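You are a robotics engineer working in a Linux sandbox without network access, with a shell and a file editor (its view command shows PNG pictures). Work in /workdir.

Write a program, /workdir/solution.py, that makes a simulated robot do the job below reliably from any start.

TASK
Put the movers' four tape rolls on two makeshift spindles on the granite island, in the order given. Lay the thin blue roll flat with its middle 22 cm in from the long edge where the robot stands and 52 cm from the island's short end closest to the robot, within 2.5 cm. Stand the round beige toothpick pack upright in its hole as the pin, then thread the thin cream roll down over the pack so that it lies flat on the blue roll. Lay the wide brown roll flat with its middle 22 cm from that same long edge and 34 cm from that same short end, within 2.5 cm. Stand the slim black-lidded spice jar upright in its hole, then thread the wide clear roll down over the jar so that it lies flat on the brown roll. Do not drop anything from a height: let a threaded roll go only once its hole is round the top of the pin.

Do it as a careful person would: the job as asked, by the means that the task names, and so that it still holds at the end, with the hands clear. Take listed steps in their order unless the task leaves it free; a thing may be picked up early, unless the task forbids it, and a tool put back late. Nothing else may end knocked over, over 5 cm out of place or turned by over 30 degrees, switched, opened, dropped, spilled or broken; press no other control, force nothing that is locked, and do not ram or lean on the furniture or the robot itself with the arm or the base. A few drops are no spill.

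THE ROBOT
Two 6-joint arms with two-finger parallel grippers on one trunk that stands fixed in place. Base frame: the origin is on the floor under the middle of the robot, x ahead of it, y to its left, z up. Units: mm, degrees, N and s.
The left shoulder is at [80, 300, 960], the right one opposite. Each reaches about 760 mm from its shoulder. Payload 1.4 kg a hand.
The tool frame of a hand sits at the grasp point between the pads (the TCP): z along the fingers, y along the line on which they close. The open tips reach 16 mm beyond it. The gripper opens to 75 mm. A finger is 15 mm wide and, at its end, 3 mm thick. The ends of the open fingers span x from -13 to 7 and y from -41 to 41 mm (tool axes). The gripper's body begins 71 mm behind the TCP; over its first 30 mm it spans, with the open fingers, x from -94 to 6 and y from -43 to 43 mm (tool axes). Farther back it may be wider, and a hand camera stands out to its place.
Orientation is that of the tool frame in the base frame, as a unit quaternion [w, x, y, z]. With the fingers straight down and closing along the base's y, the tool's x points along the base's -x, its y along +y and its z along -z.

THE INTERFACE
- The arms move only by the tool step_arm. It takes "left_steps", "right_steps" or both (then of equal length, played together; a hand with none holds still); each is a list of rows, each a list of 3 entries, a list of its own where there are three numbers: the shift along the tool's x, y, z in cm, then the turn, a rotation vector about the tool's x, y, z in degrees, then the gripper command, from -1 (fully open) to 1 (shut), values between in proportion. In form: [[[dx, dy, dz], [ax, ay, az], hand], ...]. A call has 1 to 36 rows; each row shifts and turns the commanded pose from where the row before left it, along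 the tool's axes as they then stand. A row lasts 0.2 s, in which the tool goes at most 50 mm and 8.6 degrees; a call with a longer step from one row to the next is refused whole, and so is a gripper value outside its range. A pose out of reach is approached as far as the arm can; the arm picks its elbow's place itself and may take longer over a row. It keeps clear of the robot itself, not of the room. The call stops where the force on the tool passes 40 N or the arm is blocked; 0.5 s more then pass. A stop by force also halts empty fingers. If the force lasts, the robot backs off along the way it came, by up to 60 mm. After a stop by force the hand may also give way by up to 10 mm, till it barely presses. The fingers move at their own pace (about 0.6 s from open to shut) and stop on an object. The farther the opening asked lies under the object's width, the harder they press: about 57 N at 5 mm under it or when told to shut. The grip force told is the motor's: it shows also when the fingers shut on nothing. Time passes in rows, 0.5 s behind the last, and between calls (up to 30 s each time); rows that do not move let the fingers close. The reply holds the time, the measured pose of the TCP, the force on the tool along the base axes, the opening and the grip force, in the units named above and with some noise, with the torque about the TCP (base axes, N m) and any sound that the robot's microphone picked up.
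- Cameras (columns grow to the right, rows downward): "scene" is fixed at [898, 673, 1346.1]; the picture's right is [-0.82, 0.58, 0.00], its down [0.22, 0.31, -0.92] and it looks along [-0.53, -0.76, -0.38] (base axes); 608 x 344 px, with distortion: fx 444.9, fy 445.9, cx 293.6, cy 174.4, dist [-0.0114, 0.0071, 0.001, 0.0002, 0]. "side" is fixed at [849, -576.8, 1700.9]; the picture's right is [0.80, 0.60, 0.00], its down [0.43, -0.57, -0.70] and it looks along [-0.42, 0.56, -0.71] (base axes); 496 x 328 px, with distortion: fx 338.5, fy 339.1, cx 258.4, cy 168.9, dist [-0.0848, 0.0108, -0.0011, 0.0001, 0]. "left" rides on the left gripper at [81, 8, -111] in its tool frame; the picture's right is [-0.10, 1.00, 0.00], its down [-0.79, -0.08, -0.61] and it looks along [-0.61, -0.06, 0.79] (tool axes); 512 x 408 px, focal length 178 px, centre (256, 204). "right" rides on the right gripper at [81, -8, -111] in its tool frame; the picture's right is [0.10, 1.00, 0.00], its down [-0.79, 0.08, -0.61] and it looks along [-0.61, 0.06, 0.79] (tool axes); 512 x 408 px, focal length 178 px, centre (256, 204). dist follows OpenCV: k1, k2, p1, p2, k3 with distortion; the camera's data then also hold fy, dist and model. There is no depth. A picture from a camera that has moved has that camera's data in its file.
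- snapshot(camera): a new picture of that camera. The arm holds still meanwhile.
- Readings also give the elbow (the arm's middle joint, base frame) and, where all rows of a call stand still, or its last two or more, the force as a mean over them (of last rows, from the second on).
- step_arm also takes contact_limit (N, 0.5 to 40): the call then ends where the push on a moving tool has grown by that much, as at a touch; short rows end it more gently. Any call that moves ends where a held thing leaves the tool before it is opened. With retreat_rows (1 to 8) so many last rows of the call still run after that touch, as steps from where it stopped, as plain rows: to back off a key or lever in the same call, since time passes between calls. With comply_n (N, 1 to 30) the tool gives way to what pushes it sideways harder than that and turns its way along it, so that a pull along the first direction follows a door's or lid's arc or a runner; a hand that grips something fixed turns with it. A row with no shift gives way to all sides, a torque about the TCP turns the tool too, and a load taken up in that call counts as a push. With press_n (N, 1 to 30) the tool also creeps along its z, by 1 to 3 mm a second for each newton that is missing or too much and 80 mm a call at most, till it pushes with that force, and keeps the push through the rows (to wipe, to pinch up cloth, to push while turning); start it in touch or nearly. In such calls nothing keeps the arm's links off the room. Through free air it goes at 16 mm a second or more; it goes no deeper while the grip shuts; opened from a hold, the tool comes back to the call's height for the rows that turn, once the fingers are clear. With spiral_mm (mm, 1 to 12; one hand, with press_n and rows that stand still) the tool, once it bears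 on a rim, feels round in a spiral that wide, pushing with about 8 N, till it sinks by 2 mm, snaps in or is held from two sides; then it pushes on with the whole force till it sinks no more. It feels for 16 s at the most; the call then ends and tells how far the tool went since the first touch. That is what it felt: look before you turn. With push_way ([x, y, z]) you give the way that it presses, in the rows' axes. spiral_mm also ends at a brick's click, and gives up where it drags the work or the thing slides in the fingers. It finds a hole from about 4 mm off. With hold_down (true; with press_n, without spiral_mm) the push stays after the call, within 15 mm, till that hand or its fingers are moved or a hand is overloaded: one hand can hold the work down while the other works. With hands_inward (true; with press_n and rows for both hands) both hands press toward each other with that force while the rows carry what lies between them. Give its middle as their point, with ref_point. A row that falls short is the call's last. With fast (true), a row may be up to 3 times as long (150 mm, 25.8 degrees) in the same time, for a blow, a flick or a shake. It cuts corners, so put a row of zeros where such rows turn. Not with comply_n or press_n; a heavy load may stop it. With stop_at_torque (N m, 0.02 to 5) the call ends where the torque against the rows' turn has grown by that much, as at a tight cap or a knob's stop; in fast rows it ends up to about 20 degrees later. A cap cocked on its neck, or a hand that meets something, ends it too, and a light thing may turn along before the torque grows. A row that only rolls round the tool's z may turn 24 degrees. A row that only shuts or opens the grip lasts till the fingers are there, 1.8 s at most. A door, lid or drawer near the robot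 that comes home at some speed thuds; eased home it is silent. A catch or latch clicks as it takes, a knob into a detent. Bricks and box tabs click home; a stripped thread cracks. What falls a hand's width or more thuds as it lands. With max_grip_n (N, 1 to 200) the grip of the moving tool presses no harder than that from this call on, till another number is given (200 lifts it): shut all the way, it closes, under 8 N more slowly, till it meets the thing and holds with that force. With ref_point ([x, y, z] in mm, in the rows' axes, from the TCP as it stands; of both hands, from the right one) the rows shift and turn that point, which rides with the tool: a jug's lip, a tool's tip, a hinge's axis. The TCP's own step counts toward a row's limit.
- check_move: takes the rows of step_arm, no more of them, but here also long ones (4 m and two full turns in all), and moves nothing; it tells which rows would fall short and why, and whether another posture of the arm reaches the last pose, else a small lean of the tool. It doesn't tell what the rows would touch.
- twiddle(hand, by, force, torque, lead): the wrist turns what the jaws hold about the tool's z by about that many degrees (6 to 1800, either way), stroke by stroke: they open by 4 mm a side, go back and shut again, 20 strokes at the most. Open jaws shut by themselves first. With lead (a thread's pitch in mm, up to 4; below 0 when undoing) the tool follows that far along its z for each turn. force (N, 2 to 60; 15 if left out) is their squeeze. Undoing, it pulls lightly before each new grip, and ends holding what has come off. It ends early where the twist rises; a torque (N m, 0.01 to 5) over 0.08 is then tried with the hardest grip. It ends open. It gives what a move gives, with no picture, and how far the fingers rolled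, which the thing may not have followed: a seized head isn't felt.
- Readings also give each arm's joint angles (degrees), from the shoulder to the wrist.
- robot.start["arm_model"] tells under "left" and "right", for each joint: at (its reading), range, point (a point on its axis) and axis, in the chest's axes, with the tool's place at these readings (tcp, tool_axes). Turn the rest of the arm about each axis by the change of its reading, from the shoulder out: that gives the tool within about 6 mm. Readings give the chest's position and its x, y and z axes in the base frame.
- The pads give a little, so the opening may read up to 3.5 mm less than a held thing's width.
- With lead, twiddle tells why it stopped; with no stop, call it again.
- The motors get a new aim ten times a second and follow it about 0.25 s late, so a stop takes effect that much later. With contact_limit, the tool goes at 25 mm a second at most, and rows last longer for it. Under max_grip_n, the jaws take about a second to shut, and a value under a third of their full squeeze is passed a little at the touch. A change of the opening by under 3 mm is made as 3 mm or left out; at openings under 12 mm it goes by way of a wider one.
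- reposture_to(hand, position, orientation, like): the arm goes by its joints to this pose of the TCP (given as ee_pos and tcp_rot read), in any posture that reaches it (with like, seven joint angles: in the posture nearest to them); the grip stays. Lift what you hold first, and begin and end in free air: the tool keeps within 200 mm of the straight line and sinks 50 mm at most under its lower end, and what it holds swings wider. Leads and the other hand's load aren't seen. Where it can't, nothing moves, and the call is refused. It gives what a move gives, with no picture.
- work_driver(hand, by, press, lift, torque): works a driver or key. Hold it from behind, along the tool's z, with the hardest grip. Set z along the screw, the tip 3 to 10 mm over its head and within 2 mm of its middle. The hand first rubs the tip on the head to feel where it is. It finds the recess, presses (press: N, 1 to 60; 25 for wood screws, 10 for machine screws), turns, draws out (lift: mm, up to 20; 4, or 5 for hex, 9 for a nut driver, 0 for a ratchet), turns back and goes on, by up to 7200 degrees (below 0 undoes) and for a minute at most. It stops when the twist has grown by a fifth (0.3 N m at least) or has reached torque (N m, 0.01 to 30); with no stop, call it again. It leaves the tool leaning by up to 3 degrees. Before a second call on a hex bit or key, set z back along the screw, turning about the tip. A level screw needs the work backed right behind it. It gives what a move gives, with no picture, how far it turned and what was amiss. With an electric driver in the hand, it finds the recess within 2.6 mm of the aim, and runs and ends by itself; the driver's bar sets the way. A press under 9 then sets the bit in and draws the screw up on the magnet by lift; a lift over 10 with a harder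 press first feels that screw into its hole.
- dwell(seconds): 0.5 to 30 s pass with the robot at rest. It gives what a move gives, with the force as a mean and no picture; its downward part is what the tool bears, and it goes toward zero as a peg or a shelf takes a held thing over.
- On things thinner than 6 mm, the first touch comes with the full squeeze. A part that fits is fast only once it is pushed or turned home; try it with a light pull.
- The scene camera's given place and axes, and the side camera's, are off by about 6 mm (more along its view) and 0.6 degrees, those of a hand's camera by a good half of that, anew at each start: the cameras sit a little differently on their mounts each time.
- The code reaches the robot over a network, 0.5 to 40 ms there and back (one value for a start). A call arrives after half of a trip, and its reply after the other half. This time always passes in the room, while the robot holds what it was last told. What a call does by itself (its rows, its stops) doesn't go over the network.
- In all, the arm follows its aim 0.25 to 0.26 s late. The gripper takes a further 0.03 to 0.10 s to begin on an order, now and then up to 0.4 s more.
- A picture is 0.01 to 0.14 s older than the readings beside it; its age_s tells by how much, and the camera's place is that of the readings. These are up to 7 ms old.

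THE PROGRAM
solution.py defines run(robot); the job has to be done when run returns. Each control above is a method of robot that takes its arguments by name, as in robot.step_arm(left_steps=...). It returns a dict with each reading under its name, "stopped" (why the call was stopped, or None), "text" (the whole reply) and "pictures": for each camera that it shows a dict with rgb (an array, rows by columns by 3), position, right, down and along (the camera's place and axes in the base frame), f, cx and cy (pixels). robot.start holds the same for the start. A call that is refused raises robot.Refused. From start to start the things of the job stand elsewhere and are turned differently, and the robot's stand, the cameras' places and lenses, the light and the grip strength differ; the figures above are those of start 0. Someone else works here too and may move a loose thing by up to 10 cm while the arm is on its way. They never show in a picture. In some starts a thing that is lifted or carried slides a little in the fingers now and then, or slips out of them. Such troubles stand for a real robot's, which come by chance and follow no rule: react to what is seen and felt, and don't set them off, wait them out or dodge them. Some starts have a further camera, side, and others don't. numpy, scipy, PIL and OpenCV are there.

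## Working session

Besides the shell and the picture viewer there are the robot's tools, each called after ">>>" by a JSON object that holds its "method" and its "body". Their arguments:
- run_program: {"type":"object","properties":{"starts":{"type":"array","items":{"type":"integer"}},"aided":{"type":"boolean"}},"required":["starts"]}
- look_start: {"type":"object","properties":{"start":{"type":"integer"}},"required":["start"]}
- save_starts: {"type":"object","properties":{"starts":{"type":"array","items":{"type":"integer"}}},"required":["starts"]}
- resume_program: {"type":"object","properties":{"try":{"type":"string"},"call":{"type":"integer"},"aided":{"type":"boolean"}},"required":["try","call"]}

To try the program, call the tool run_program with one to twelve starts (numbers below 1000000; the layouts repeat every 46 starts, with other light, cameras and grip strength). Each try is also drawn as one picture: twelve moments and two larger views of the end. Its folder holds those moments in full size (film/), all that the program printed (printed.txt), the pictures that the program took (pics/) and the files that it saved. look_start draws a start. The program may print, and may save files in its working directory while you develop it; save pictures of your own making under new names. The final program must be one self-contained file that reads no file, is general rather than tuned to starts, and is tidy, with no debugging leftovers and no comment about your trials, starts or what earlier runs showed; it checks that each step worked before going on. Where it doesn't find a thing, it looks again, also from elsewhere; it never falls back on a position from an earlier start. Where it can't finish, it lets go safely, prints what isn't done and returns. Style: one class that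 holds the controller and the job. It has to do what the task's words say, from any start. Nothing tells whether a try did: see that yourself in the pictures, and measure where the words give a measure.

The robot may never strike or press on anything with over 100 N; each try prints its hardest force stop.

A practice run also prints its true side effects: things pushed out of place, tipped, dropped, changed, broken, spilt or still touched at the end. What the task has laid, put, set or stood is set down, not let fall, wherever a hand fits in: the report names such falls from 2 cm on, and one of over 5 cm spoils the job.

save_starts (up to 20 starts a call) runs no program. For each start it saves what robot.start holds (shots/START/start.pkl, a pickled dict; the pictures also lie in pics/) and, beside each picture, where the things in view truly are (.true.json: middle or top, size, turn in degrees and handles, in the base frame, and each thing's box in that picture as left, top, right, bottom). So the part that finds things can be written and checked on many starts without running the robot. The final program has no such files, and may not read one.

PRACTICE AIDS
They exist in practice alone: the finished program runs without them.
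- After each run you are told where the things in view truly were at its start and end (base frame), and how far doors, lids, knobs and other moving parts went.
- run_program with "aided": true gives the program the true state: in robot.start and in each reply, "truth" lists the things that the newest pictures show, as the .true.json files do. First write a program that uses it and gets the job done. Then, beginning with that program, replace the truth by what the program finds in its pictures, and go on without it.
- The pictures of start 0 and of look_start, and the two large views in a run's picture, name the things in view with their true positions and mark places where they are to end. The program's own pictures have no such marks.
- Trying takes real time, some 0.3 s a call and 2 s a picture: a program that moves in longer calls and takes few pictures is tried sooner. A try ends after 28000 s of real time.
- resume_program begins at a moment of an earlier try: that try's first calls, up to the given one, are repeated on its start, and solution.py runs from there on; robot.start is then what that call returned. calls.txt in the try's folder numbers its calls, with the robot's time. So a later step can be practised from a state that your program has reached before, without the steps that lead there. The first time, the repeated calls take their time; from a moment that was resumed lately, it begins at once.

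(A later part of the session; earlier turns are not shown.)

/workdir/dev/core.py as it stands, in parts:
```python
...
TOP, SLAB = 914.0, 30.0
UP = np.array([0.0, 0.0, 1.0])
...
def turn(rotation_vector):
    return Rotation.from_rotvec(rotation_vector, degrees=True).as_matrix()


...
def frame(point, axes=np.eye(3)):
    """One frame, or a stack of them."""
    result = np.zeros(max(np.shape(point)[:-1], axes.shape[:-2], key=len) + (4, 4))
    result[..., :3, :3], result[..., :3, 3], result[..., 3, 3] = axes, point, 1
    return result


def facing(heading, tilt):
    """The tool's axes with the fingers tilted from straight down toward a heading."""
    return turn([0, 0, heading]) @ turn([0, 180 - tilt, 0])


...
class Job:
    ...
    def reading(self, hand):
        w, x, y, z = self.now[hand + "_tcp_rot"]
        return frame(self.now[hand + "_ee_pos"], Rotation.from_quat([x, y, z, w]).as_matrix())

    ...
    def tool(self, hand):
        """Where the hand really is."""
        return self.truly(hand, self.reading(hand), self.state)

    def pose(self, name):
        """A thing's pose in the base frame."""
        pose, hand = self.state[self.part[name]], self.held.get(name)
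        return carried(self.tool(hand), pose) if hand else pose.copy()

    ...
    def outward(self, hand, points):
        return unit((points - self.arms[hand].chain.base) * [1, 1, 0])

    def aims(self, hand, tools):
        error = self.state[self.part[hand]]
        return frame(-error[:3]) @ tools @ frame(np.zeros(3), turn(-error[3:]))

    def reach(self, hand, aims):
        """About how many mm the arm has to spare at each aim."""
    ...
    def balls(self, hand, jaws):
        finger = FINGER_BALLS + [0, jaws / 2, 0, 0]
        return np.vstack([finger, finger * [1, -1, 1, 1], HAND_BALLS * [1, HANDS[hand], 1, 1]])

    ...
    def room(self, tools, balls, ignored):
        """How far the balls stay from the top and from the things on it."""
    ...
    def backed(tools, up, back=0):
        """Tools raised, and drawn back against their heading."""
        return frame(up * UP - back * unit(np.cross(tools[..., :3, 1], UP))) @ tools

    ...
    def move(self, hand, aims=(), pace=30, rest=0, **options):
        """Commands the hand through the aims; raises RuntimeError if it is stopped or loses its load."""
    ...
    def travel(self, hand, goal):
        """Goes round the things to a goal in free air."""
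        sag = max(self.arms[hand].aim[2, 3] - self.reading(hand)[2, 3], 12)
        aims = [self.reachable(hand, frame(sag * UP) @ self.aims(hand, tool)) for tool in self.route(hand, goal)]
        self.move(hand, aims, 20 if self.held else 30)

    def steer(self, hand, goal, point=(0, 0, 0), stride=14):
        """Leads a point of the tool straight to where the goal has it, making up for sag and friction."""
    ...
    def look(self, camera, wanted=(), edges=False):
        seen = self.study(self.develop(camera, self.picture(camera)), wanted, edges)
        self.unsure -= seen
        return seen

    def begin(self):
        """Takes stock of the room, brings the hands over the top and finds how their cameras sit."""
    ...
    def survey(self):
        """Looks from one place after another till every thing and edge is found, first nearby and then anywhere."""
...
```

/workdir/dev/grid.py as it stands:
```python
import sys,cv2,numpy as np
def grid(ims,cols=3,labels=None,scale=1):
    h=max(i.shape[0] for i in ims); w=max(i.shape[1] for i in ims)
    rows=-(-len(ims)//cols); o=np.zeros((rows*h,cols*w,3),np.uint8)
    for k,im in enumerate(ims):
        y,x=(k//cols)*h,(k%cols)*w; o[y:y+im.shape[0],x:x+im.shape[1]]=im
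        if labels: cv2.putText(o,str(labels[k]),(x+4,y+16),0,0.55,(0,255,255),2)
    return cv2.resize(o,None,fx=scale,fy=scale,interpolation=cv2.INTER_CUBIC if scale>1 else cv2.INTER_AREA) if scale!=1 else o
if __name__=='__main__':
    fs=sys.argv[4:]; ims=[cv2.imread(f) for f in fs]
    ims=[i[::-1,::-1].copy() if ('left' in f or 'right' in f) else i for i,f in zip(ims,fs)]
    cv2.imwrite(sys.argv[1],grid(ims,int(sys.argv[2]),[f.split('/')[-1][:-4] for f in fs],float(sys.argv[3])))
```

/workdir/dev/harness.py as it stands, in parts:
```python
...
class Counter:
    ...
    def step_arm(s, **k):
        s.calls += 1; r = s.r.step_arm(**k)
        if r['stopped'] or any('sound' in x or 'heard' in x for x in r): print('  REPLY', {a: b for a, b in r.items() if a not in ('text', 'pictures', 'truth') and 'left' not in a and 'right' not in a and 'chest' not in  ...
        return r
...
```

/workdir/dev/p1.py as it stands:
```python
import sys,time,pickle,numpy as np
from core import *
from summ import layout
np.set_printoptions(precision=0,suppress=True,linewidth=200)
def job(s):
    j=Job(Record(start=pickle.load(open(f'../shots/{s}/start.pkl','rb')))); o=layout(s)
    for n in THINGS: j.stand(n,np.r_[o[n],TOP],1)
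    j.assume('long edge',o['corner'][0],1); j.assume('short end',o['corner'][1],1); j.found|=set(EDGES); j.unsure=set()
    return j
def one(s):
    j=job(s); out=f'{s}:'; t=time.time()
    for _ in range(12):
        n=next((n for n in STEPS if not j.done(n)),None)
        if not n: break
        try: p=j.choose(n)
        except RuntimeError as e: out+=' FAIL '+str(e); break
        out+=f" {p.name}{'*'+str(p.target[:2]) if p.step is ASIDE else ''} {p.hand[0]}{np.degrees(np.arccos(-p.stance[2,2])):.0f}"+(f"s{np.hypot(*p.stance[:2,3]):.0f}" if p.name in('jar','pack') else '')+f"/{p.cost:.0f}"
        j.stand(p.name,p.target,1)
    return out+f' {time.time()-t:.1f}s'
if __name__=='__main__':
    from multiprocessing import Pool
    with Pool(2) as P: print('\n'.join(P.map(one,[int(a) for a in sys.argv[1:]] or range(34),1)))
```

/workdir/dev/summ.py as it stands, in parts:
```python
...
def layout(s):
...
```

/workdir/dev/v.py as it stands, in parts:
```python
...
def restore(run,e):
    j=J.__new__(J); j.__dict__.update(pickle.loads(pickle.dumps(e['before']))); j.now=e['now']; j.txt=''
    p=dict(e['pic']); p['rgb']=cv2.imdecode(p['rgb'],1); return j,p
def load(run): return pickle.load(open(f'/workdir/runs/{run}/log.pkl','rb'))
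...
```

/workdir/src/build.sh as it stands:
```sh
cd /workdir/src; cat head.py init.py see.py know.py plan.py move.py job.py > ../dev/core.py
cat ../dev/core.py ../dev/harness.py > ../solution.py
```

```bash
cd /workdir; sed -n 102,150p runs/011_start17/notes.txt | cut -c1-230; echo; sed -n 81,100p runs/011_start23/notes.txt | cut -c1-230; echo; sed -n 52,61p runs/011_start33/notes.txt | cut -c1-230
```

```text
PICK jar left cost 46 tilt 80 off [-12.    0.7  91.6] at [816.3 258.7 914. ] to [606.5  88.3 914. ] aside False t=231.4 call 236
  #45 look left pick:984 H[  5.2   0.4 -10.6   0.3   1.9  -0.6] jar[ 4.2  0.5 -0.3]t0 | jar:0.45/0.75/5 blue- pack- clear- cream- brown-
  steer 6 miss[-0.2  0.2 -0.6] ang 0.4 lag[ 1.9 -0.8 -1.9] F[-6.5, 0.1, -0.4] w74.8
  #46 look left pick:991 H[  6.3   0.4 -11.2   0.3   1.9  -0.4] jar[ 3.8  0.6 -0.3]t0 | jar:0.47/0.63/1 blue- pack- clear- cream- brown-
  steer 8 miss[ 0.1 -0.3 -3.6] ang 0.6 lag[ 0.3 -0.7  2.1] F[13.8, -1.0, 1.1] w74.8
  #47 look left pick:994 H[  5.2   1.  -12.8   0.5   1.7  -0.3] jar[ 4.   0.5 -0.3]t0 | jar:0.38/0.58/1 blue- pack- clear- cream- brown-
  steer 5 miss[  1.5  -0.2 -13.3] ang 0.7 lag[-1.6 -0.3  5.8] F[11.9, -0.6, 2.1] w74.8
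  #48 look left pick:994 H[  5.1   1.8 -12.7   0.6   1.7  -0.2] jar[ 4.   0.4 -0.3]t0 | jar:0.36/0.55/1 blue- pack- clear- cream- brown-
  steer 5 miss[-0.6  0.4 -8.4] ang 1.1 lag[-1.1 -1.  12.3] F[1.3, -0.1, -1.1] w74.8
  #49 look left pick:994 H[  4.8   2.2 -13.1   0.6   1.7  -0.1] jar[ 4.   0.3 -0.3]t0 | jar:0.38/0.58/1 blue- pack- clear- cream- brown-
Setback: the fingers do not get round the jar
  steer 7 miss[-12.6   1.5  14.8] ang 1.6 lag[ 2.2 -1.9 -9.1] F[-0.6, -0.1, 1.1] w74.8
PICK jar left cost 40 tilt 80 off [-6.   0.3 91.6] at [815.1 259.2 914. ] to [606.2  88.3 914. ] aside False t=273.4 call 279
  #50 look left pick:984 H[  5.4   1.4 -11.3   0.9   1.5  -0.1] jar[ 3.9  0.4 -0.3]t0 | jar:0.44/0.74/1 blue- pack- clear- cream- brown-
  steer 5 miss[ 0.1  0.2 -3.1] ang 0.7 lag[-0.3 -1.3  9.5] F[-2.1, 0.9, -1.6] w74.8
  #51 look left pick:991 H[  5.8   2.5 -12.4   0.9   1.5  -0. ] jar[ 3.8  0.3 -0.3]t0 | jar:0.48/0.62/1 blue- pack- clear- cream- brown-
  steer 5 miss[0.1 0.3 1.5] ang 0.5 lag[-0.7 -2.5 -3.6] F[-3.3, 0.6, -0.2] w74.8
  #52 look left pick:994 H[  4.7   3.4 -12.5   1.1   1.6   0.1] jar[ 3.9  0.1 -0.3]t0 | jar:0.39/0.60/1 blue- pack- clear- cream- brown-
  jaws 0 39.7 59.9
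  steer 6 miss[-10.1   0.3  10.3] ang 0.2 lag[ 2.4 -2.2 17. ] F[0.9, 1.6, -1.7] w39.7
  #53 look left pick:1006<pick:1144 H[  4.5   3.2 -12.2   1.1   1.6   0.1] jar[ 8.2 -0.2  3. ]t1 | jar:0.39/0.50/0 blue- pack- clear- cream- brown- blue- pack- clear- cream- brown-
  #54 look left put:1020 H[  3.5   4.5 -16.    1.1   1.6  -0.3] brown[ 3.1  1.3 -0.1]t0 jar[ 1.5  0.7 -3.7]t4 | jar:0.34/0.50/0 cream:0.37/0.74/0 pack:0.47/0.57/3 brown- blue- clear-
Setback: the place for the jar is not as it was
  steer 1 miss[ 0.  -0.1  0. ] ang 0.0 lag[ 0.8 -2.3 20. ] F[3.2, -1.3, -0.2] w39.7
  #55 look left recover:1060 H[  3.4   4.7 -16.    1.1   1.6  -0.3] jar[ 1.2  0.9 -3.7]t4 | jar:0.35/0.52/0 cream:0.39/0.72/1 pack:0.43/0.57/1 brown- blue- clear-
  #56 look left put:1020<recover:1063 H[  1.8   4.1 -13.    0.6   1.7   0.1] jar[ 0.1  1.2 -2.2]t3 | jar:0.42/0.53/0 clear:0.80/0.70/0 cream:0.77/0.77/0 brown:0.54/0.60/2 blue:0.58/0.50/0 pack:0.15/0.48/-1!
  steer 3 miss[0.2 0.4 0.1] ang 1.0 lag[ 2.6 -2.9 11.1] F[-0.9, 0.1, 0.9] w39.7
  #57 look left put:1020<recover:1063 H[  1.5   4.1 -12.2   0.6   1.9   0.2] jar[ 0.1  2.4 -1.6]t1 | jar:0.41/0.53/0 clear:0.80/0.75/1 cream:0.71/0.65/1 blue:0.61/0.53/0 brown:0.34/0.49/3 pack:0.18/0.61/-1!
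  steer 3 miss[-1.2 -0.1  0.6] ang 1.1 lag[ 3.4 -2.4 11.2] F[-0.4, 0.3, 0.2] w39.7
  #58 look left put:1033<recover:1063 H[  2.2   3.1 -12.3   0.4   2.1   0.3] jar[-0.2 -0.2 -1.2]t1 | jar:0.44/0.51/0 clear:0.82/0.73/1 cream:0.73/0.68/1 blue:0.60/0.34/1 brown:0.33/0.52/1 pack:0.17/0.63/-1!
  RELEASE jar [-141.6   21.7    0.2] tilt 1.5
  jaws 65 64.8 0.1
  steer 3 miss[ 0.9 -0.7 -0.8] ang 0.8 lag[-0.5 -0.6  5.4] F[1.7, 0.3, -3.4] w64.8
  #59 look left release:1049<release:1152 H[  1.4   2.6 -11.7   0.8   2.    0.4] jar[-0.3  1.7  0.5]t0 | cream:0.71/0.69/1 clear:0.81/0.70/1 blue:0.63/0.47/0 jar:0.48/0.79/0 brown:0.43/0.59/1 pack:0.21/0.65/-1!
  LIES jar [-140.7   21.8    0.9] False
PICK jar left cost 11 tilt 53 off [ 0.   0.  87.3] at [464.8 108.9 914.9] to [605.6  87.1 914. ] aside False t=323.5 call 332
  #60 look left pick:984 H[-1.9  3.9 -9.5  0.8  1.5  0.3] jar[0.4 1.8 0.4]t0 | clear:0.86/0.69/1 cream:0.68/0.66/1 brown:0.60/0.55/2 jar:0.61/0.77/1 blue:0.57/0.61/0 pack:0.37/0.74/1
  steer 2 miss[0.  0.4 0.3] ang 0.3 lag[-0.5 -1.1 -5.1] F[-0.5, 0.6, 1.5] w74.8
  #61 look left pick:991 H[-1.9  5.1 -8.3  0.7  1.6  0.3] jar[0.7 1.7 0.1]t0 | clear:0.80/0.67/0 cream:0.66/0.71/1 jar:0.55/0.66/1 brown:0.53/0.61/0 blue:0.63/0.53/0 pack:0.06/0.43/-1!
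  steer 5 miss[-0.2  0.1  0.9] ang 0.8 lag[ 2.9 -3.6  1.3] F[-2.9, 1.9, -1.2] w74.8
  #62 look left pick:994 H[-1.2  6.5 -8.5  0.6  1.7  0.2] jar[0.9 1.6 0.1]t0 | clear:0.81/0.67/1 jar:0.48/0.66/2 cream:0.72/0.70/1 brown:0.54/0.59/0 blue:0.59/0.49/0 pack-
  jaws 0 39.4 59.5
  steer 3 miss[ 0.1 -0.3 -1.2] ang 1.6 lag[ 4.  -4.4  9. ] F[-3.7, 3.1, -4.5] w39.4
  #63 look left pick:1006<pick:1144 H[-1.   6.6 -8.6  0.6  1.8  0.2] jar[-0.7  2.1  1.1]t2 | clear:0.88/0.72/0 jar:0.49/0.66/1 cream:0.76/0.71/0 brown:0.61/0.63/0 blue:0.56/0.51/0 pack:0.30/0.70/1
Setback: the jar cannot be put down as it is held
  steer 1 miss[-0.1  0.1 -1.7] ang 0.0 lag[ 4.  -4.4  8.1] F[-3.6, 2.1, -3.3] w39.4
  #64 look left recover:1060 H[-1.2  6.4 -8.6  0.6  1.7  0.2] jar[-1.2  2.1  0.6]t2 | clear:0.89/0.72/0 jar:0.50/0.66/0 cream:0.75/0.70/0 brown:0.62/0.60/0 blue:0.59/0.49/0 pack:0.39/0.73/1
  #65 look left put:1020<recover:1063 H[-1.3  6.7 -8.   0.6  1.6  0.1] jar[-1.2  1.8  0.9]t5 | clear:0.88/0.71/0 jar:0.50/0.67/0 cream:0.79/0.72/0 brown:0.59/0.58/0 blue:0.54/0.49/0 pack:0.35/0.71/1
  steer 2 miss[-0.2 -0.1 -0.5] ang 1.3 lag[ 4.1 -4.5  4.6] F[-1.8, 1.3, -0.5] w39.4

PICK jar left cost 80 tilt 83 off [-12.7  11.3  92.1] at [761.7  21.4 914.3] to [ 552.9 -164.3  914. ] aside False t=183.0 call 197
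  #36 look left pick:984 H[ 5.  -0.8 -8.6 -1.   2.2  4.8] jar[-2.2 -1.6  0.1]t0 | jar:0.52/0.77/8 cream- brown- pack- blue- clear-
  steer 2 miss[-0.1 -0.4 -0.5] ang 0.3 lag[ 0.7  1.  -6.1] F[3.8, -0.6, 1.6] w75.0
  #37 look left pick:991 H[  4.1  -1.4 -11.5  -1.1   2.1   4.5] jar[-2.2 -1.5  0.1]t0 | jar:0.54/0.62/2 clear- pack- cream- blue- brown-
  steer 9 miss[-0.  -0.2 -4.1] ang 0.5 lag[-1.   0.4  1.5] F[9.4, -2.3, 1.4] w75.0
  #38 look left pick:994 H[  2.1  -1.8 -13.6  -1.4   1.7   4.6] jar[-1.9 -1.5  0.1]t0 | jar:0.52/0.56/3 clear- pack- cream- blue- brown-
  steer 2 miss[ 0.4 -0.2 -0.5] ang 1.0 lag[ 1.2  0.1 -4.5] F[-10.3, 2.2, -0.2] w75.0
  #39 look left pick:994 H[ -0.7  -2.4 -13.9  -1.5   1.7   4.6] jar[-1.3 -1.4  0.1]t0 | jar:0.50/0.54/8 clear- pack- cream- blue- brown-
  jaws 0 39.5 55.1
  steer 6 miss[-11.4   4.5   0. ] ang 1.4 lag[ 0.6  0.9 23.4] F[-0.8, 0.2, -1.7] w39.5
  #40 look left pick:1006<pick:1144 H[ -0.7  -2.3 -13.6  -1.5   1.7   4.6] jar[ 2.3 -1.5  2.7]t2 | jar:0.49/0.55/0 pack- cream- blue- clear- brown- pack- cream- blue- clear- brown-
Setback: the jar cannot be put down as it is held
  steer 5 miss[-3.   1.4  0.4] ang 0.6 lag[ 1.7  1.2 14.9] F[-1.2, 0.5, -0.9] w39.5
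  #41 look left recover:1060 H[ -0.6  -2.2 -13.3  -1.5   1.7   4.5] jar[ 2.8 -1.5  1.9]t1 | jar:0.48/0.54/0 pack- cream- blue- clear- brown- pack- cream- blue- clear- brown-
Setback: the jar cannot be put down as it is held
  steer 1 miss[ 0.1  0.  -0.1] ang 0.0 lag[ 1.7  1.3 13.6] F[0.3, -0.5, -0.4] w39.5
  #42 look left recover:1060 H[ -0.6  -2.1 -13.2  -1.5   1.7   4.5] jar[ 3.  -1.3  2.5]t1 | jar:0.48/0.47/1 pack- cream- blue- clear- brown- pack- cream- blue- clear- brown-
Setback: the jar cannot be put down as it is held
  steer 1 miss[ 0.   0.  -0.1] ang 0.1 lag[ 1.7  1.3 13.8] F[1.3, -0.1, -0.7] w39.5
  #43 look left recover:1060 H[ -0.6  -2.1 -13.1  -1.5   1.7   4.5] jar[ 2.9 -1.3  2.6]t1 | jar:0.49/0.54/0 pack- cream- blue- clear- brown- pack- cream- blue- clear- brown-

  #24 look right put:1020 H[-1.2 -2.1  4.1  0.2 -1.6  2.1] blue[ 4.7 -2.8 -0.1]t0 cream[ 5.5 -2.4 -0.4]t1 | cream:0.74/0.72/0 blue:0.74/0.80/0 brown:0.82/0.67/0 pack:0.41/0.47/2 clear:0.68/0.69/2 jar:0.42/0.72/0
  steer 6 miss[0.9 1.1 3. ] ang 0.3 lag[-0.4  0.7 14.8] F[6.8, 2.8, 1.2] w16.2
  #25 look right put:1020 H[-0.7 -2.9  3.4  0.2 -1.5  2.1] blue[ 4.7 -2.9 -0.1]t0 cream[ 5.5 -2.8  0.1]t0 | cream:0.73/0.71/0 blue:0.77/0.81/0 brown:0.80/0.68/0 pack:0.47/0.66/2 clear:0.62/0.64/1 jar:0.40/0.68/0
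  steer 5 miss[-0.8 -0.3  0.6] ang 0.7 lag[ 1.8  1.4 14.1] F[7.3, 4.5, 0.8] w16.2
  #26 look right put:1033 H[-1.7 -2.8  3.5  0.2 -1.4  2. ] cream[ 4.1 -2.9  0.6]t0 | cream:0.80/0.66/0 blue:0.64/0.68/0 brown:0.62/0.53/1 clear:0.34/0.53/1 pack:0.18/0.57/-1! jar:0.39/0.74/0
  RELEASE cream [-3.1  2.7 15.6] tilt 0.7
Setback: right hand out of reach, approached as far as the arm can
  steer 1 miss[  3.4   2.5 -12.7] ang 0.8 lag[ -3.4  -2.5 -23.1] F[-4.1, -3.0, -2.0] w23.2
  #27 look scene survey:946 H[ 3.5 11.6  3.9  0.2  0.4  0.3] cream[4.5 0.5 1. ]t0 | clear:0.86/0.72/1 brown:0.81/0.71/1 cream:0.78/0.76/1 blue:0.63/0.72/0 jar:0.62/0.73/0 pack:0.45/0.58/1 long edge:0.92/0.86/0 short end-
PICK brown left cost 8 tilt 38 off [-14.3 -42.2  44.5] at [544.4 166.4 914. ] to [607.2 135.5 914. ] aside False t=141.8 call 141
```

```bash
cd /workdir/dev; cat summ.py | head -40; python - <<'E'
import numpy as np
from summ import layout
np.set_printoptions(precision=0,suppress=True,linewidth=200)
for s in range(34):
    o=layout(s); c=o['corner']
    r=lambda p:min(np.hypot(p[0]-60,p[1]-300),np.hypot(p[0]-60,p[1]+300))
    print(s,c,' '.join(f"{n}{np.array(o[n])}({r(o[n]):.0f})" for n in ['blue','pack','cream','brown','jar','clear']), 'goals',round(r(np.add(c,[220,-520]))),round(r(np.add(c,[220,-340]))))
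E
```

```text
import json,glob,pickle,sys,os,numpy as np
def layout(s):
    th={}
    for f in glob.glob(f'/workdir/shots/{s}/pics/*.true.json'):
        for t in json.load(open(f))['things']:
            th[(t['name'],tuple(t.get('centre',t.get('top'))))]=t
    g=lambda n:sorted([k[1] for k in th if k[0]==n],key=lambda c:c[1])
    m=g('masking tape roll'); p=g('packing tape roll'); c=g('near corner of the island')[0]
    o=dict(cream=m[0],blue=m[1],brown=p[0],clear=p[1],pack=g('toothpick pack')[0],jar=g('paprika jar')[0])
    o={k:np.array(v[:2]) for k,v in o.items()}
    o['corner']=np.array([c[0]-160,c[1]+430])
    o['g1']=o['corner']+[220,-520]; o['g2']=o['corner']+[220,-340]
    return o
if __name__=='__main__':
  for s in sorted(int(x) for x in os.listdir('shots')):
    d=pickle.load(open(f'shots/{s}/start.pkl','rb')); o=layout(s)
    r=lambda k,sg:int(np.hypot(o[k][0]-60,o[k][1]-300*sg))
    print(s,len(d['pictures']),o['corner'].astype(int),' '.join(f"{k}{tuple(int(v) for v in o[k])}:{r(k,1)}/{r(k,-1)}" for k in ['g1','blue','pack','cream','g2','brown','jar','clear']).replace(', ',','))
0 [330. 480.] blue[ 392. -105.](385) pack[ 685. -110.](653) cream[ 606. -233.](550) brown[398. 236.](344) jar[640. 101.](613) clear[597. 298.](537) goals 555 515
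1 [330. 380.] blue[ 450. -153.](417) pack[ 650. -140.](611) cream[ 497. -336.](438) brown[449. 118.](429) jar[652. 149.](611) clear[570. 290.](510) goals 515 555
2 [330. 480.] blue[ 487. -117.](465) pack[ 698. -110.](666) cream[ 561. -250.](503) brown[415. 234.](361) jar[695. 130.](657) clear[588. 301.](528) goals 555 515
3 [330. 280.] blue[ 409. -261.](351) pack[ 650. -244.](593) cream[ 448. -385.](397) brown[516.  31.](529) jar[685.  56.](671) clear[570. 186.](523) goals 494 546
4 [380. 530.] blue[567. -89.](549) pack[ 700. -117.](666) cream[ 620. -227.](565) brown[482. 207.](432) jar[714. 109.](681) clear[626. 341.](567) goals 613 551
5 [330. 480.] blue[ 394. -169.](359) pack[ 650. -139.](612) cream[ 570. -249.](513) brown[457. 105.](442) jar[687. 125.](651) clear[604. 306.](544) goals 555 515
6 [380. 430.] blue[ 455. -253.](398) pack[ 700. -217.](645) cream[ 620. -327.](561) brown[473.  95.](461) jar[726.  96.](697) clear[632. 286.](572) goals 579 579
7 [380. 430.] blue[ 502. -157.](465) pack[ 700. -116.](666) cream[ 614. -304.](554) brown[598. 192.](549) jar[829. 267.](770) clear[620. 314.](560) goals 579 579
8 [330. 480.] blue[ 430. -129.](408) pack[650. -81.](629) cream[ 591. -245.](534) brown[456. 210.](406) jar[703. 364.](646) clear[570. 349.](512) goals 555 515
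9 [330. 480.] blue[ 482. -131.](455) pack[ 650. -149.](609) cream[ 570. -259.](512) brown[477. 138.](447) jar[659. 136.](621) clear[561. 335.](502) goals 555 515
10 [380. 480.] blue[492. -97.](477) pack[ 700. -152.](657) cream[ 620. -262.](561) brown[481. 273.](422) jar[695. 136.](656) clear[632. 314.](572) goals 599 563
11 [330. 480.] blue[ 410. -102.](402) pack[ 696. -110.](664) cream[ 616. -220.](562) brown[392. 190.](350) jar[673. 178.](625) clear[587. 304.](527) goals 555 515
12 [380. 330.] blue[ 425. -220.](374) pack[ 700. -195.](649) cream[ 588. -403.](538) brown[469. 183.](425) jar[731.  68.](710) clear[620. 235.](564) goals 551 613
13 [330. 430.] blue[ 373. -118.](362) pack[ 650. -131.](614) cream[ 584. -235.](528) brown[373. 188.](332) jar[653. 168.](608) clear[570. 299.](510) goals 533 533
14 [380. 330.] blue[ 467. -214.](416) pack[ 700. -202.](647) cream[ 624. -354.](567) brown[453.  89.](446) jar[781. 175.](732) clear[620. 228.](565) goals 551 613
15 [380. 230.] blue[ 424. -304.](364) pack[ 700. -299.](640) cream[ 582. -420.](536) brown[447.  59.](456) jar[808. 113.](771) clear[620. 131.](585) goals 540 572
16 [330. 280.] blue[ 493. -284.](433) pack[ 650. -281.](590) cream[ 593. -446.](553) brown[503.  -8.](531) jar[758.  85.](730) clear[570. 149.](532) goals 494 546
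17 [380. 430.] blue[ 461. -135.](434) pack[ 736. -160.](690) cream[ 601. -283.](541) brown[535. 116.](509) jar[811. 259.](752) clear[659. 269.](600) goals 579 579
18 [380. 380.] blue[ 519. -146.](484) pack[ 735. -210.](681) cream[ 655. -320.](595) brown[484. 174.](442) jar[714.  41.](703) clear[643. 248.](585) goals 563 599
19 [330. 380.] blue[ 371. -126.](356) pack[ 650. -162.](606) cream[ 595. -353.](538) brown[418. 161.](384) jar[677. 256.](619) clear[570. 268.](511) goals 515 555
20 [380. 530.] blue[441. -70.](445) pack[700. -89.](674) cream[ 577. -173.](532) brown[455. 178.](413) jar[742. 152.](698) clear[517. 334.](458) goals 613 551
21 [330. 580.] blue[ 450. -141.](421) pack[650. -71.](633) cream[ 570. -181.](524) brown[436. 190.](392) jar[670. 328.](611) clear[589. 457.](552) goals 546 494
22 [380. 480.] blue[523. -32.](535) pack[700. -78.](677) cream[ 635. -213.](582) brown[451. 217.](400) jar[684. 258.](625) clear[620. 352.](562) goals 599 563
23 [330. 180.] blue[ 456. -428.](416) pack[ 679. -410.](629) cream[ 591. -536.](581) brown[400.  10.](447) jar[762.  23.](755) clear[607.  59.](598) goals 492 510
24 [380. 380.] blue[ 514. -197.](466) pack[ 730. -210.](676) cream[ 650. -320.](590) brown[430.  95.](423) jar[745.  44.](731) clear[651. 247.](593) goals 563 599
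25 [330. 480.] blue[ 447. -126.](424) pack[ 691. -110.](659) cream[ 611. -220.](557) brown[374. 257.](317) jar[660. 201.](608) clear[610. 332.](551) goals 555 515
26 [330. 480.] blue[ 471. -140.](441) pack[ 706. -110.](673) cream[ 626. -220.](572) brown[471. 141.](441) jar[668. 206.](615) clear[545. 291.](485) goals 555 515
27 [380. 480.] blue[487. -96.](473) pack[700. -60.](684) cream[ 608. -256.](550) brown[474. 244.](418) jar[730. 257.](671) clear[620. 370.](564) goals 599 563
28 [330. 430.] blue[ 508. -171.](466) pack[ 650. -193.](600) cream[ 535. -309.](475) brown[437. 174.](397) jar[654. 109.](624) clear[597. 238.](541) goals 533 533
29 [330. 480.] blue[ 387. -132.](368) pack[ 650. -160.](606) cream[ 542. -241.](486) brown[412. 160.](379) jar[671. 181.](622) clear[536. 324.](477) goals 555 515
30 [330. 380.] blue[ 490. -246.](433) pack[ 709. -210.](655) cream[ 629. -320.](569) brown[457.  48.](470) jar[752. 226.](696) clear[566. 191.](518) goals 515 555
31 [330. 380.] blue[ 445. -153.](412) pack[ 650. -149.](609) cream[ 589. -333.](530) brown[425. 154.](393) jar[551. 164.](509) clear[570. 281.](510) goals 515 555
32 [330. 480.] blue[471. -52.](480) pack[ 689. -110.](657) cream[ 543. -226.](489) brown[459. 297.](399) jar[658. 151.](616) clear[605. 334.](546) goals 555 515
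33 [380. 480.] blue[505. -97.](489) pack[ 737. -110.](703) cream[ 657. -220.](602) brown[540. 168.](498) jar[732.  76.](708) clear[621. 352.](563) goals 599 563
```

```bash
cd /workdir; grep -n -E "^(12[4-9]|13[0-9]|14[0-2]) " runs/011_start33/moves.txt | cut -c1-220; sed -n 128,140p runs/011_start33/calls.txt | cut -c1-400
```

```text
101:124 123.7 right aim [ 588.1   -2.  1015.5] at [ 585.9   -4.  1017. ] [30.3, 46.7, 0.0, 41.1, 44.3, 93.7, 1.7] [-1.3, -1.4, 0.3] 16.2
102:125 124.6 right aim [ 586.3   -2.6 1011. ] at [584.4  -4.2 999.1] [30.3, 46.3, 0.0, 45.2, 41.8, 93.8, 1.7] [7.3, 2.9, 1.8] 16.2
103:126 125.7 right aim [ 585.8   -3.2 1021.7] at [ 584.9   -4.9 1004.9] [30.3, 44.6, 0.0, 47.7, 39.6, 93.7, 1.7] [6.5, 3.9, 1.2] 16.2
104:127 126.7 right aim [ 584.9   -3.  1027.5] at [ 584.6   -4.7 1009.4] [30.3, 44.7, 0.0, 46.6, 40.5, 93.7, 1.7] [0.2, -0.8, -3.4] 16.2
105:128 127.6 right aim [ 584.3   -3.  1029.5] at [ 584.7   -3.7 1014.7] [30.4, 44.7, 0.0, 45.6, 41.0, 93.8, 1.8] [6.8, 2.8, 1.2] 16.2
106:129 128.3 right aim [ 584.3   -3.  1029.5] at [ 584.7   -3.7 1014.5] [30.3, 44.8, 0.0, 45.6, 41.0, 93.7, 1.7] [0.8, -0.7, -2.7] 16.2
107:131 129.5 right aim [ 584.    -3.  1022.4] at [ 583.4   -3.8 1009. ] [30.4, 44.1, 0.0, 47.8, 39.6, 93.7, 1.7] [6.8, 3.8, 1.4] 16.2
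108:132 130.4 right aim [ 584.6   -3.  1012.7] at [583.3  -4.4 998.7] [30.4, 43.6, 0.0, 51.1, 37.0, 93.7, 1.7] [6.9, 4.5, 2.3] 16.2
109:133 131.4 right aim [ 585.2   -2.3 1004.7] at [583.7  -3.8 992.2] [30.4, 43.3, 0.0, 53.0, 35.2, 93.8, 1.8] [5.7, 3.3, 1.2] 16.2
110:134 132.3 right aim [585.   -2.2 995. ] at [583.9  -3.4 981.7] [30.4, 43.1, 0.0, 55.9, 32.7, 93.8, 1.8] [7.7, 4.2, 1.7] 16.2
111:135 133.2 right aim [584.2  -2.6 987.1] at [582.4  -4.  973. ] [30.4, 42.6, 0.0, 58.6, 30.6, 93.8, 1.8] [7.3, 4.5, 0.8] 16.2
112:136 133.9 right aim [584.2  -2.6 987.1] at [582.4  -4.  972.9] [30.4, 42.6, 0.0, 58.6, 30.6, 93.8, 1.8] [6.9, 3.9, 0.3] 16.2
113:138 136.3 right aim [580.3  -5.  970.6] at [580.3  -5.  970.6] [30.4, 42.7, 0.0, 58.4, 31.4, 93.7, 1.8] [-2.7, -0.2, -0.2] 23.2
114:139 137.4 right aim [580.3  -5.  984.8] at [ 583.7   -2.5 1007.9] [30.5, 44.8, 0.0, 46.7, 40.3, 93.7, 1.7] [-4.1, -3.0, -2.0] 23.2
115:140 141.8 right aim [ 331.7 -397.2 1088.5] at [ 335.3 -393.9 1104.1] [-21.6, 0.2, 0.0, 75.3, 84.9, 76.3, -36.0] [-0.9, 0.8, -1.1] 23.2
116:142 145.3 left aim [ 484.5  137.9 1044.4] at [ 483.3  139.5 1046. ] [22.1, 17.0, 0.0, 74.8, 51.5, 94.2, 2.3] [-4.7, 1.6, -1.9] 46.1
128 127.6 s step_arm
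129 128.3 s step_arm
130 128.3 s snapshot
131 129.5 s step_arm
132 130.4 s step_arm
133 131.4 s step_arm
134 132.3 s step_arm
135 133.2 s step_arm
136 133.9 s step_arm
137 133.9 s snapshot
138 136.3 s step_arm
139 137.4 s step_arm
140 141.8 s step_arm
```

```bash
cd /workdir/dev; export OMP_NUM_THREADS=1; python - <<'E'
from p1 import *
j=job(0)
print(j.arms['left'].chain)
for z in (950,1003,1070,1090):
  print('z',z)
  for tilt in (20,30,40,50,60,70,80,85,90):
    print(tilt,[int(j.reach('left',frame([60+r,300,z],facing(0,tilt)))) for r in range(350,800,40)])
print(list(range(350,800,40)))
from v import load,restore
for run in ('011_start7','011_start15'):
    L=load(run); j,p=restore(run,L[-1]); j.state=L[-1]['after']
    print(run,j.pose('jar'),j.state[j.part['left']],[t['centre'] for t in L[-1]['truth'] if 'jar' in t['name']])
    grips,own=j.grips('jar'); foot=j.pose('jar')[:3]; o=j.outward('left',foot)
    T=frame(foot,turn(np.degrees(np.arctan2(o[1],o[0]))*UP))@grips
    for g,t in zip(grips,T):
        tl=np.degrees(np.arccos(-g[2,2]))
        if tl>76 and g[0,3]<-10: print(round(tl),g[:3,3],[(int(j.reach('left',j.aims('left',j.backed(t,*w)))),int(j.room(j.backed(t,*w),j.balls('left',75),['jar']))) for w in ((0,0),(15,55))])
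E
```

```text
namespace(base=array([ 60., 300., 919.]), shoulder=(20+959.8j), links=array([ 22.+263.j, 247. +50.j,  -0. -74.j]), at=array([ 5., 87., 88.]), limits=array([[-88., 118.],
       [  2., 175.],
       [-88.,  88.]]), wrist=array([ -44.,    0., -166.]))
z 950
20 [115, 109, 80, 46, 11, -24, -60, -97, -135, -172, -210, -248]
30 [155, 153, 121, 87, 52, 17, -18, -55, -92, -130, -167, -205]
40 [149, 174, 163, 129, 95, 59, 23, -13, -50, -87, -125, -163]
50 [116, 139, 165, 172, 137, 101, 65, 28, -8, -46, -84, -123]
60 [84, 106, 131, 158, 178, 141, 104, 67, 29, -8, -47, -86]
70 [54, 76, 101, 128, 157, 177, 139, 101, 62, 23, -15, -54]
80 [27, 51, 77, 104, 119, 130, 143, 128, 88, 49, 9, -29]
85 [16, 41, 67, 78, 88, 100, 114, 130, 98, 58, 18, -20]
90 [7, 27, 34, 44, 56, 70, 85, 102, 105, 65, 25, -14]
z 1003
20 [79, 73, 50, 18, -15, -49, -84, -119, -155, -192, -228, -266]
30 [118, 117, 89, 58, 25, -8, -42, -78, -113, -150, -186, -223]
40 [158, 159, 130, 99, 67, 33, 0, -35, -71, -107, -144, -181]
50 [148, 169, 172, 142, 109, 76, 41, 6, -29, -65, -102, -139]
60 [115, 134, 157, 183, 151, 117, 82, 47, 10, -26, -63, -101]
70 [83, 102, 124, 149, 177, 156, 120, 83, 46, 9, -28, -67]
80 [53, 73, 95, 121, 149, 165, 152, 114, 76, 37, 0, -39]
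85 [40, 60, 83, 109, 127, 135, 145, 126, 88, 49, 10, -28]
90 [27, 48, 73, 90, 96, 105, 116, 130, 97, 58, 19, -20]
z 1070
20 [30, 19, -6, -26, -53, -85, -118, -152, -186, -221, -257, -292]
30 [72, 69, 43, 15, -14, -46, -78, -111, -145, -180, -215, -251]
40 [113, 108, 83, 55, 26, -4, -36, -69, -103, -137, -172, -208]
50 [154, 149, 124, 97, 68, 37, 5, -27, -60, -95, -130, -166]
60 [160, 177, 166, 139, 110, 80, 47, 14, -19, -54, -90, -126]
70 [126, 142, 162, 181, 152, 120, 87, 53, 18, -16, -52, -89]
80 [94, 110, 129, 152, 178, 157, 123, 88, 52, 15, -21, -58]
85 [79, 95, 114, 137, 163, 173, 138, 103, 66, 29, -8, -45]
90 [64, 81, 101, 125, 145, 150, 152, 115, 78, 41, 3, -35]
z 1090
20 [13, 0, -40, -36, -66, -97, -129, -163, -196, -231, -266, -301]
30 [57, 53, 29, 1, -27, -58, -90, -122, -156, -190, -224, -260]
40 [99, 92, 68, 41, 12, -17, -48, -80, -114, -147, -182, -217]
50 [141, 132, 108, 82, 54, 25, -6, -38, -71, -105, -140, -175]
60 [175, 174, 151, 125, 97, 67, 36, 3, -29, -64, -99, -134]
70 [140, 156, 175, 167, 139, 108, 76, 43, 9, -25, -61, -97]
80 [107, 122, 141, 163, 178, 146, 113, 78, 43, 7, -28, -65]
85 [92, 107, 126, 148, 173, 163, 129, 94, 58, 21, -15, -52]
90 [77, 92, 111, 134, 160, 163, 143, 107, 71, 34, -3, -41]
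[350, 390, 430, 470, 510, 550, 590, 630, 670, 710, 750, 790]
011_start7 [832.  266.5 914.2  -0.    0.    1. ] [-3.3 -1.9  8.3 -0.6 -3.1  1.7] [[829.0, 267.0, 964.0]]
77 [-12.    0.   91.1] [(-28, -1), (19, -17)]
77 [-17.    0.   91.1] [(-23, -6), (24, -17)]
77 [-21.    0.   91.1] [(-19, -9), (28, -17)]
80 [-12.    0.   91.6] [(-20, 1), (28, -24)]
80 [-17.    0.   91.6] [(-15, -3), (32, -24)]
80 [-21.    0.   91.6] [(-11, -6), (36, -24)]
83 [-12.    0.   92.1] [(-13, 4), (36, -30)]
83 [-17.    0.   92.1] [(-8, 0), (40, -30)]
83 [-21.    0.   92.1] [(-4, -3), (44, -30)]
86 [-12.    0.   92.6] [(-6, 2), (43, -35)]
86 [-17.    0.   92.6] [(-1, 2), (48, -36)]
86 [-21.    0.   92.6] [(2, 0), (52, -36)]
89 [-12.    0.   93.1] [(0, -3), (49, -32)]
89 [-17.    0.   93.1] [(4, -3), (54, -35)]
89 [-21.    0.   93.1] [(8, -3), (58, -37)]
011_start15 [807.7 107.8 914.1   0.    0.    1. ] [-3.4  4.5  5.6 -1.2 -4.6 -0.2] [[808.0, 113.0, 964.0]]
77 [-12.    0.   91.1] [(-34, -21), (13, -17)]
77 [-17.    0.   91.1] [(-29, -25), (17, -17)]
77 [-21.    0.   91.1] [(-25, -27), (21, -17)]
80 [-12.    0.   91.6] [(-26, -19), (22, -24)]
80 [-17.    0.   91.6] [(-21, -22), (26, -24)]
80 [-21.    0.   91.6] [(-17, -25), (30, -24)]
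83 [-12.    0.   92.1] [(-18, -16), (30, -30)]
83 [-17.    0.   92.1] [(-13, -20), (35, -30)]
83 [-21.    0.   92.1] [(-9, -23), (38, -30)]
86 [-12.    0.   92.6] [(-11, -13), (38, -36)]
86 [-17.    0.   92.6] [(-6, -17), (42, -35)]
86 [-21.    0.   92.6] [(-2, -20), (46, -33)]
89 [-12.    0.   93.1] [(-4, -9), (44, -37)]
89 [-17.    0.   93.1] [(0, -13), (49, -36)]
89 [-21.    0.   93.1] [(3, -16), (53, -35)]
```

```bash
cd /workdir; cat > solution.py <<'E'
def run(robot):
    def show(r):
        print({k:v for k,v in r.items() if k not in ('text','pictures','truth') and 'left' not in k and 'chest' not in k and 'elbow' not in k and 'torque' not in k and 'rot' not in k})
    z=[[0,0,0],[0,0,0]]
    g=1-23.2/37.5
    r=robot.step_arm(right_steps=[z+[g]]*3); print(r['text']); show(r)
    r=robot.step_arm(right_steps=[z+[g]]*3); show(r)
    r=robot.check_move(right_steps=[z+[g]]); print(r['text'])
    r=robot.step_arm(right_steps=[[[0,0,-.1],[0,0,0],g]]+[z+[g]]*2); show(r)
    r=robot.step_arm(right_steps=[[[0,0,-1],[0,0,0],g]]+[z+[g]]*2); show(r)
    r=robot.step_arm(right_steps=[[[0,0,-1],[0,0,0],g]]+[z+[g]]*2); show(r)
E
head -3 runs/011_start33/calls.txt; cat runs/011_start33/printed.txt | head
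```

```text
1 4.1 s step_arm
2 5.7 s step_arm
3 7.7 s step_arm
solution.py:892: RuntimeWarning: divide by zero encountered in scalar divide
  shift *= min(1.5 * stride / np.linalg.norm(shift), 1) * np.array([1, 1, 0.85])
Setback: right hand out of reach, approached as far as the arm can
Setback: the place for the jar is not as it was
Setback: the jar cannot be put down as it is held
Setback: the jar cannot be put down as it is held
Both spindles are done.
```

>>> {"method": "resume_program", "body": {"try": "011_start33", "call": 137, "aided": true}}

```text
start 33: the program ran to its end; ended at 140 s after 6 calls; force stops 0; side effects: none; picture: runs/012_start33/film.png
truly, at the start (base frame, mm): masking tape roll middle [505.0, -97.0, 926.0], turned 77.0 degrees; near corner of the island top [540.0, 50.0, 914.0], turned -90.0 degrees; toothpick pack middle [737.0, -110.0, 947.0], turned -90.0 degrees; masking tape roll middle [657.0, -220.0, 926.0], turned -90.0 degrees; packing tape roll middle [540.0, 168.0, 938.0], turned -85.0 degrees; paprika jar middle [732.0, 76.0, 964.0], turned 106.0 degrees; packing tape roll middle [621.0, 352.0, 938.0], turned -78.0 degrees; cutlery top drawer middle [599.0, 140.0, 769.0], slid to 0.0 (shut 0.0, open 430.0); toddler drawer middle [597.0, -560.0, 768.0], slid to 0.0 (shut 0.0, open 430.0); drinking glass middle [720.0, -450.0, 969.0], turned -90.0 degrees
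truly, at the end (base frame, mm): masking tape roll middle [603.0, -42.0, 926.0], turned 78.0 degrees; near corner of the island top [540.0, 50.0, 914.0], turned -90.0 degrees; toothpick pack middle [604.0, -45.0, 947.0], turned -81.0 degrees; masking tape roll middle [601.0, -42.0, 950.0], turned -71.0 degrees; packing tape roll middle [540.0, 168.0, 938.0], turned -85.0 degrees; paprika jar middle [732.0, 76.0, 964.0], turned 106.0 degrees; packing tape roll middle [621.0, 352.0, 938.0], turned -78.0 degrees; cutlery top drawer middle [599.0, 140.0, 769.0], slid to 0.0 (shut 0.0, open 430.0); ballpoint pen middle [846.0, 190.0, 921.0], turned -44.0 degrees
truly, parts that move: cutlery top drawer slides from 0 (shut) to 430 (open) mm: 0 at the start, 0 to 0 on the way, 0 at the end; toddler drawer slides from 0 (shut) to 430 (open) mm: 0 at the start, 0 to 0 on the way, 0 at the end; cutlery second drawer slides from 0 (shut) to 430 (open) mm: 0 at the start, 0 to 0 on the way, 0 at the end; wipes tub lid turns from 0 (shut) to 110 (open) degrees: -0 at the start, -0 to -0 on the way, -0 at the end
0.4, -5.2, 970.5]
right_tcp_rot: [0.394, -0.214, 0.89, 0.083]
right_ft_force: [-2.2, -1.2, -1.7]
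right_mean force: [-2.45, -1.24, -0.64]
right_wrist_torque: [0.02, -0.02, -0.02]
right_grip_width: 23.2
right_finger_force: 0.0
right_joint angles: [30.4, 42.7, 0.0, 58.4, 31.4, 93.7, 1.8]
right_elbow: [232.0, -199.0, 1154.0]
right hand out of reach, approached as far as the arm can: row 1 (row 1: the arm can't take that pose from this posture; short by 0.0 mm and 3.0 degrees)
right joints allow a turn about the tool's z of: [110.0, -120.0]
chest position: [-0.2, 0.1, 960.0]
chest axes: [[1.0, 0.0, 0.0], [0.0, 1.0, 0.0], [0.0, 0.0, 1.0]]
{'stopped': None, 'clock': 136.0, 'right_ee_pos': [580.4, -5.2, 970.5], 'right_ft_force': [-2.2, -1.2, -1.7], 'right_mean force': [-2.45, -1.24, -0.64], 'right_grip_width': 23.2, 'right_finger_force': 0.0, 'right_joint angles': [30.4, 42.7, 0.0, 58.4, 31.4, 93.7, 1.8], 'right hand out of reach, approached as far as the arm can': "row 1 (row 1: the arm can't take that pose from this posture; short by 0.0 mm and 3.0 degrees)", "right joints allow a turn about the tool's z of": [110.0, -120.0]}
{'stopped': None, 'clock': 137.1, 'right_ee_pos': [580.4, -5.2, 970.5], 'right_ft_force': [-2.5, -1.2, -1.1], 'right_mean force': [-2.03, -1.01, -0.59], 'right_grip_width': 23.2, 'right_finger_force': 0.0, 'right_joint angles': [30.4, 42.7, 0.0, 58.4, 31.4, 93.7, 1.8], "right joints allow a turn about the tool's z of": [110.0, -120.0]}
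every row is in reach
{'stopped': None, 'clock': 138.3, 'right_ee_pos': [583.9, -2.2, 995.6], 'right_ft_force': [-6.1, -4.0, -2.1], 'right_mean force': [-8.51, -5.15, -2.54], 'right_grip_width': 23.2, 'right_finger_force': 0.3, 'right_joint angles': [30.5, 44.0, 0.0, 51.0, 36.6, 93.7, 1.8], "right joints allow a turn about the tool's z of": [110.0, -120.0]}
{'stopped': None, 'clock': 139.4, 'right_ee_pos': [579.2, -5.0, 985.5], 'right_ft_force': [4.2, 2.5, 0.3], 'right_mean force': [6.26, 3.39, 1.12], 'right_grip_width': 23.2, 'right_finger_force': 0.1, 'right_joint angles': [30.5, 43.6, 0.0, 53.1, 36.6, 93.7, 1.8], "right joints allow a turn about the tool's z of": [110.0, -120.0]}
{'stopped': None, 'clock': 140.5, 'right_ee_pos': [573.3, -8.2, 996.8], 'right_ft_force': [6.6, 3.0, 1.7], 'right_mean force': [8.35, 4.59, 2.56], 'right_grip_width': 23.2, 'right_finger_force': 0.0, 'right_joint angles': [30.5, 41.3, 0.0, 54.8, 36.8, 93.7, 1.8], "right joints allow a turn about the tool's z of": [110.0, -120.0]}
```

```bash
cd /workdir; sh src/build.sh; cat >> solution.py <<'E'


def run(robot):
    np.set_printoptions(precision=1, suppress=True, linewidth=200)
    j = Job(robot); j.begin(); j.survey()
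    h = 'left'
    j.travel(h, frame([640, 420, 1060], facing(0, 90)))
    j.steer(h, frame([640, 420, 1040], facing(0, 90)))
    for i in range(16):
        if i % 3 == 0: print(j.look(h), j.state[j.part[h]])
        j.move(h, [frame(-4 * UP) @ j.arms[h].aim], rest=2)
        t = j.tool(h); cam = t @ j.arms[h].mount
        print('aim', round(j.arms[h].aim[2, 3], 1), 'read', j.reading(h)[2, 3], 'tool', t[:3, 3], 'tilt', np.degrees(np.arccos(-t[2, 2])).round(1), 'cam', (cam[2, 3] - TOP).round(1), j.now[h + '_ft_force'], j.now[h + '_wrist_torque'])
    j.move(h, [frame(100 * UP) @ j.arms[h].aim])
E
```

```text
(no output)
```

>>> {"method": "run_program", "body": {"starts": [0], "aided": true}}

```text
start 0: the program ran to its end; ended at 40 s after 41 calls; force stops 0; side effects: none; picture: runs/013_start0/film.png
truly, at the start (base frame, mm): masking tape roll middle [392.0, -105.0, 926.0], turned -57.0 degrees; near corner of the island top [490.0, 50.0, 914.0], turned -90.0 degrees; toothpick pack middle [685.0, -110.0, 947.0], turned -90.0 degrees; masking tape roll middle [606.0, -233.0, 926.0], turned 87.0 degrees; packing tape roll middle [398.0, 236.0, 938.0], turned 177.0 degrees; paprika jar middle [640.0, 101.0, 964.0], turned -4.0 degrees; packing tape roll middle [597.0, 298.0, 938.0], turned -87.0 degrees; cutlery top drawer middle [549.0, 140.0, 769.0], slid to 0.0 (shut 0.0, open 430.0); toddler drawer middle [547.0, -560.0, 768.0], slid to 0.0 (shut 0.0, open 430.0); drinking glass middle [670.0, -450.0, 969.0], turned -90.0 degrees
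truly, at the end (base frame, mm): masking tape roll middle [392.0, -105.0, 926.0], turned -57.0 degrees; near corner of the island top [490.0, 50.0, 914.0], turned -90.0 degrees; toothpick pack middle [685.0, -110.0, 947.0], turned -90.0 degrees; masking tape roll middle [606.0, -233.0, 926.0], turned 87.0 degrees; packing tape roll middle [398.0, 236.0, 938.0], turned 177.0 degrees; paprika jar middle [640.0, 101.0, 964.0], turned -4.0 degrees; packing tape roll middle [597.0, 298.0, 938.0], turned -87.0 degrees; ballpoint pen middle [796.0, 190.0, 921.0], turned -44.0 degrees; drinking glass middle [670.0, -450.0, 969.0], turned -90.0 degrees; drinking glass middle [680.0, -550.0, 969.0], turned -90.0 degrees; cutlery top drawer middle [549.0, 140.0, 769.0], slid to 0.0 (shut 0.0, open 430.0); toddler drawer middle [547.0, -560.0, 768.0], slid to 0.0 (shut 0.0, open 430.0)
truly, parts that move: cutlery top drawer slides from 0 (shut) to 430 (open) mm: 0 at the start, 0 to 0 on the way, 0 at the end; toddler drawer slides from 0 (shut) to 430 (open) mm: 0 at the start, 0 to 0 on the way, 0 at the end
set() [-0.5  0.9  2.5  1.  -1.8 -0.1]
aim 1027.2 read 1034.6 tool [ 640.7  419.3 1037.1] tilt 90.6 cam 41.3 [0.2, 0.7, 2.4] [0.01, 0.09, -0.04]
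aim 1023.2 read 1030.5 tool [ 641.1  419.6 1033. ] tilt 90.6 cam 37.2 [0.3, 0.8, 2.3] [-0.01, 0.06, -0.05]
aim 1019.2 read 1026.4 tool [ 640.5  419.7 1028.9] tilt 90.6 cam 33.1 [0.2, 0.7, 1.7] [0.02, 0.08, -0.03]
set() [-0.5  0.9  2.5  0.9 -1.8 -0.1]
aim 1015.2 read 1022.5 tool [ 641.   419.2 1025. ] tilt 90.6 cam 29.2 [-0.1, 0.9, 2.2] [0.04, 0.06, -0.04]
aim 1011.2 read 1018.9 tool [ 641.6  419.4 1021.4] tilt 90.6 cam 25.6 [0.1, 0.6, 1.6] [0.02, 0.07, -0.07]
aim 1007.2 read 1015.2 tool [ 641.5  419.3 1017.7] tilt 90.6 cam 21.9 [-0.1, 0.5, 2.2] [0.04, 0.08, -0.07]
{'clear'} [-11.3  23.8   8.   14.9   0.9  10.4]
aim 1003.2 read 1011.6 tool [ 630.5  442.1 1019.6] tilt 86.5 cam 34.6 [0.4, 0.0, 2.0] [-0.02, 0.05, 0.01]
aim 999.2 read 1012.7 tool [ 630.7  441.9 1020.7] tilt 87.1 cam 34.7 [-0.8, 0.4, 4.0] [-0.02, 0.47, -0.08]
aim 995.2 read 1013.8 tool [ 631.   442.2 1021.8] tilt 87.7 cam 34.7 [-1.4, 0.1, 5.1] [0.03, 0.49, -0.05]
{'clear'} [-10.6  25.5   8.   16.1   0.1  10.6]
aim 991.2 read 1015.0 tool [ 632.   443.7 1023. ] tilt 88.9 cam 33.8 [-1.8, -0.5, 4.5] [0.01, 0.87, -0.01]
aim 987.2 read 1016.5 tool [ 632.5  444.3 1024.5] tilt 89.6 cam 34.0 [-1.1, -0.2, 6.5] [0.02, 0.89, 0.0]
aim 983.2 read 1017.5 tool [ 632.8  443.9 1025.5] tilt 90.1 cam 34.2 [-4.4, -0.8, 7.5] [-0.02, 1.09, 0.02]
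{'clear'} [-11.7  26.1   8.8  16.   -0.3  10.3]
aim 979.2 read 1019.0 tool [ 631.9  444.6 1027.8] tilt 91.4 cam 34.2 [-3.3, -1.0, 8.1] [-0.02, 1.25, 0.0]
aim 975.2 read 1019.9 tool [ 632.5  445.  1028.7] tilt 91.9 cam 34.2 [-3.1, 0.0, 8.3] [-0.06, 1.4, 0.09]
aim 971.2 read 1021.2 tool [ 632.6  444.9 1030. ] tilt 92.5 cam 34.5 [-3.9, -0.2, 10.0] [-0.04, 1.45, 0.09]
{'clear'} [-11.5  26.2   9.6  16.4  -0.3  10.1]
aim 967.2 read 1022.6 tool [ 633.3  445.2 1032.2] tilt 93.3 cam 35.3 [-4.3, 0.0, 10.5] [-0.05, 1.63, 0.1]
```

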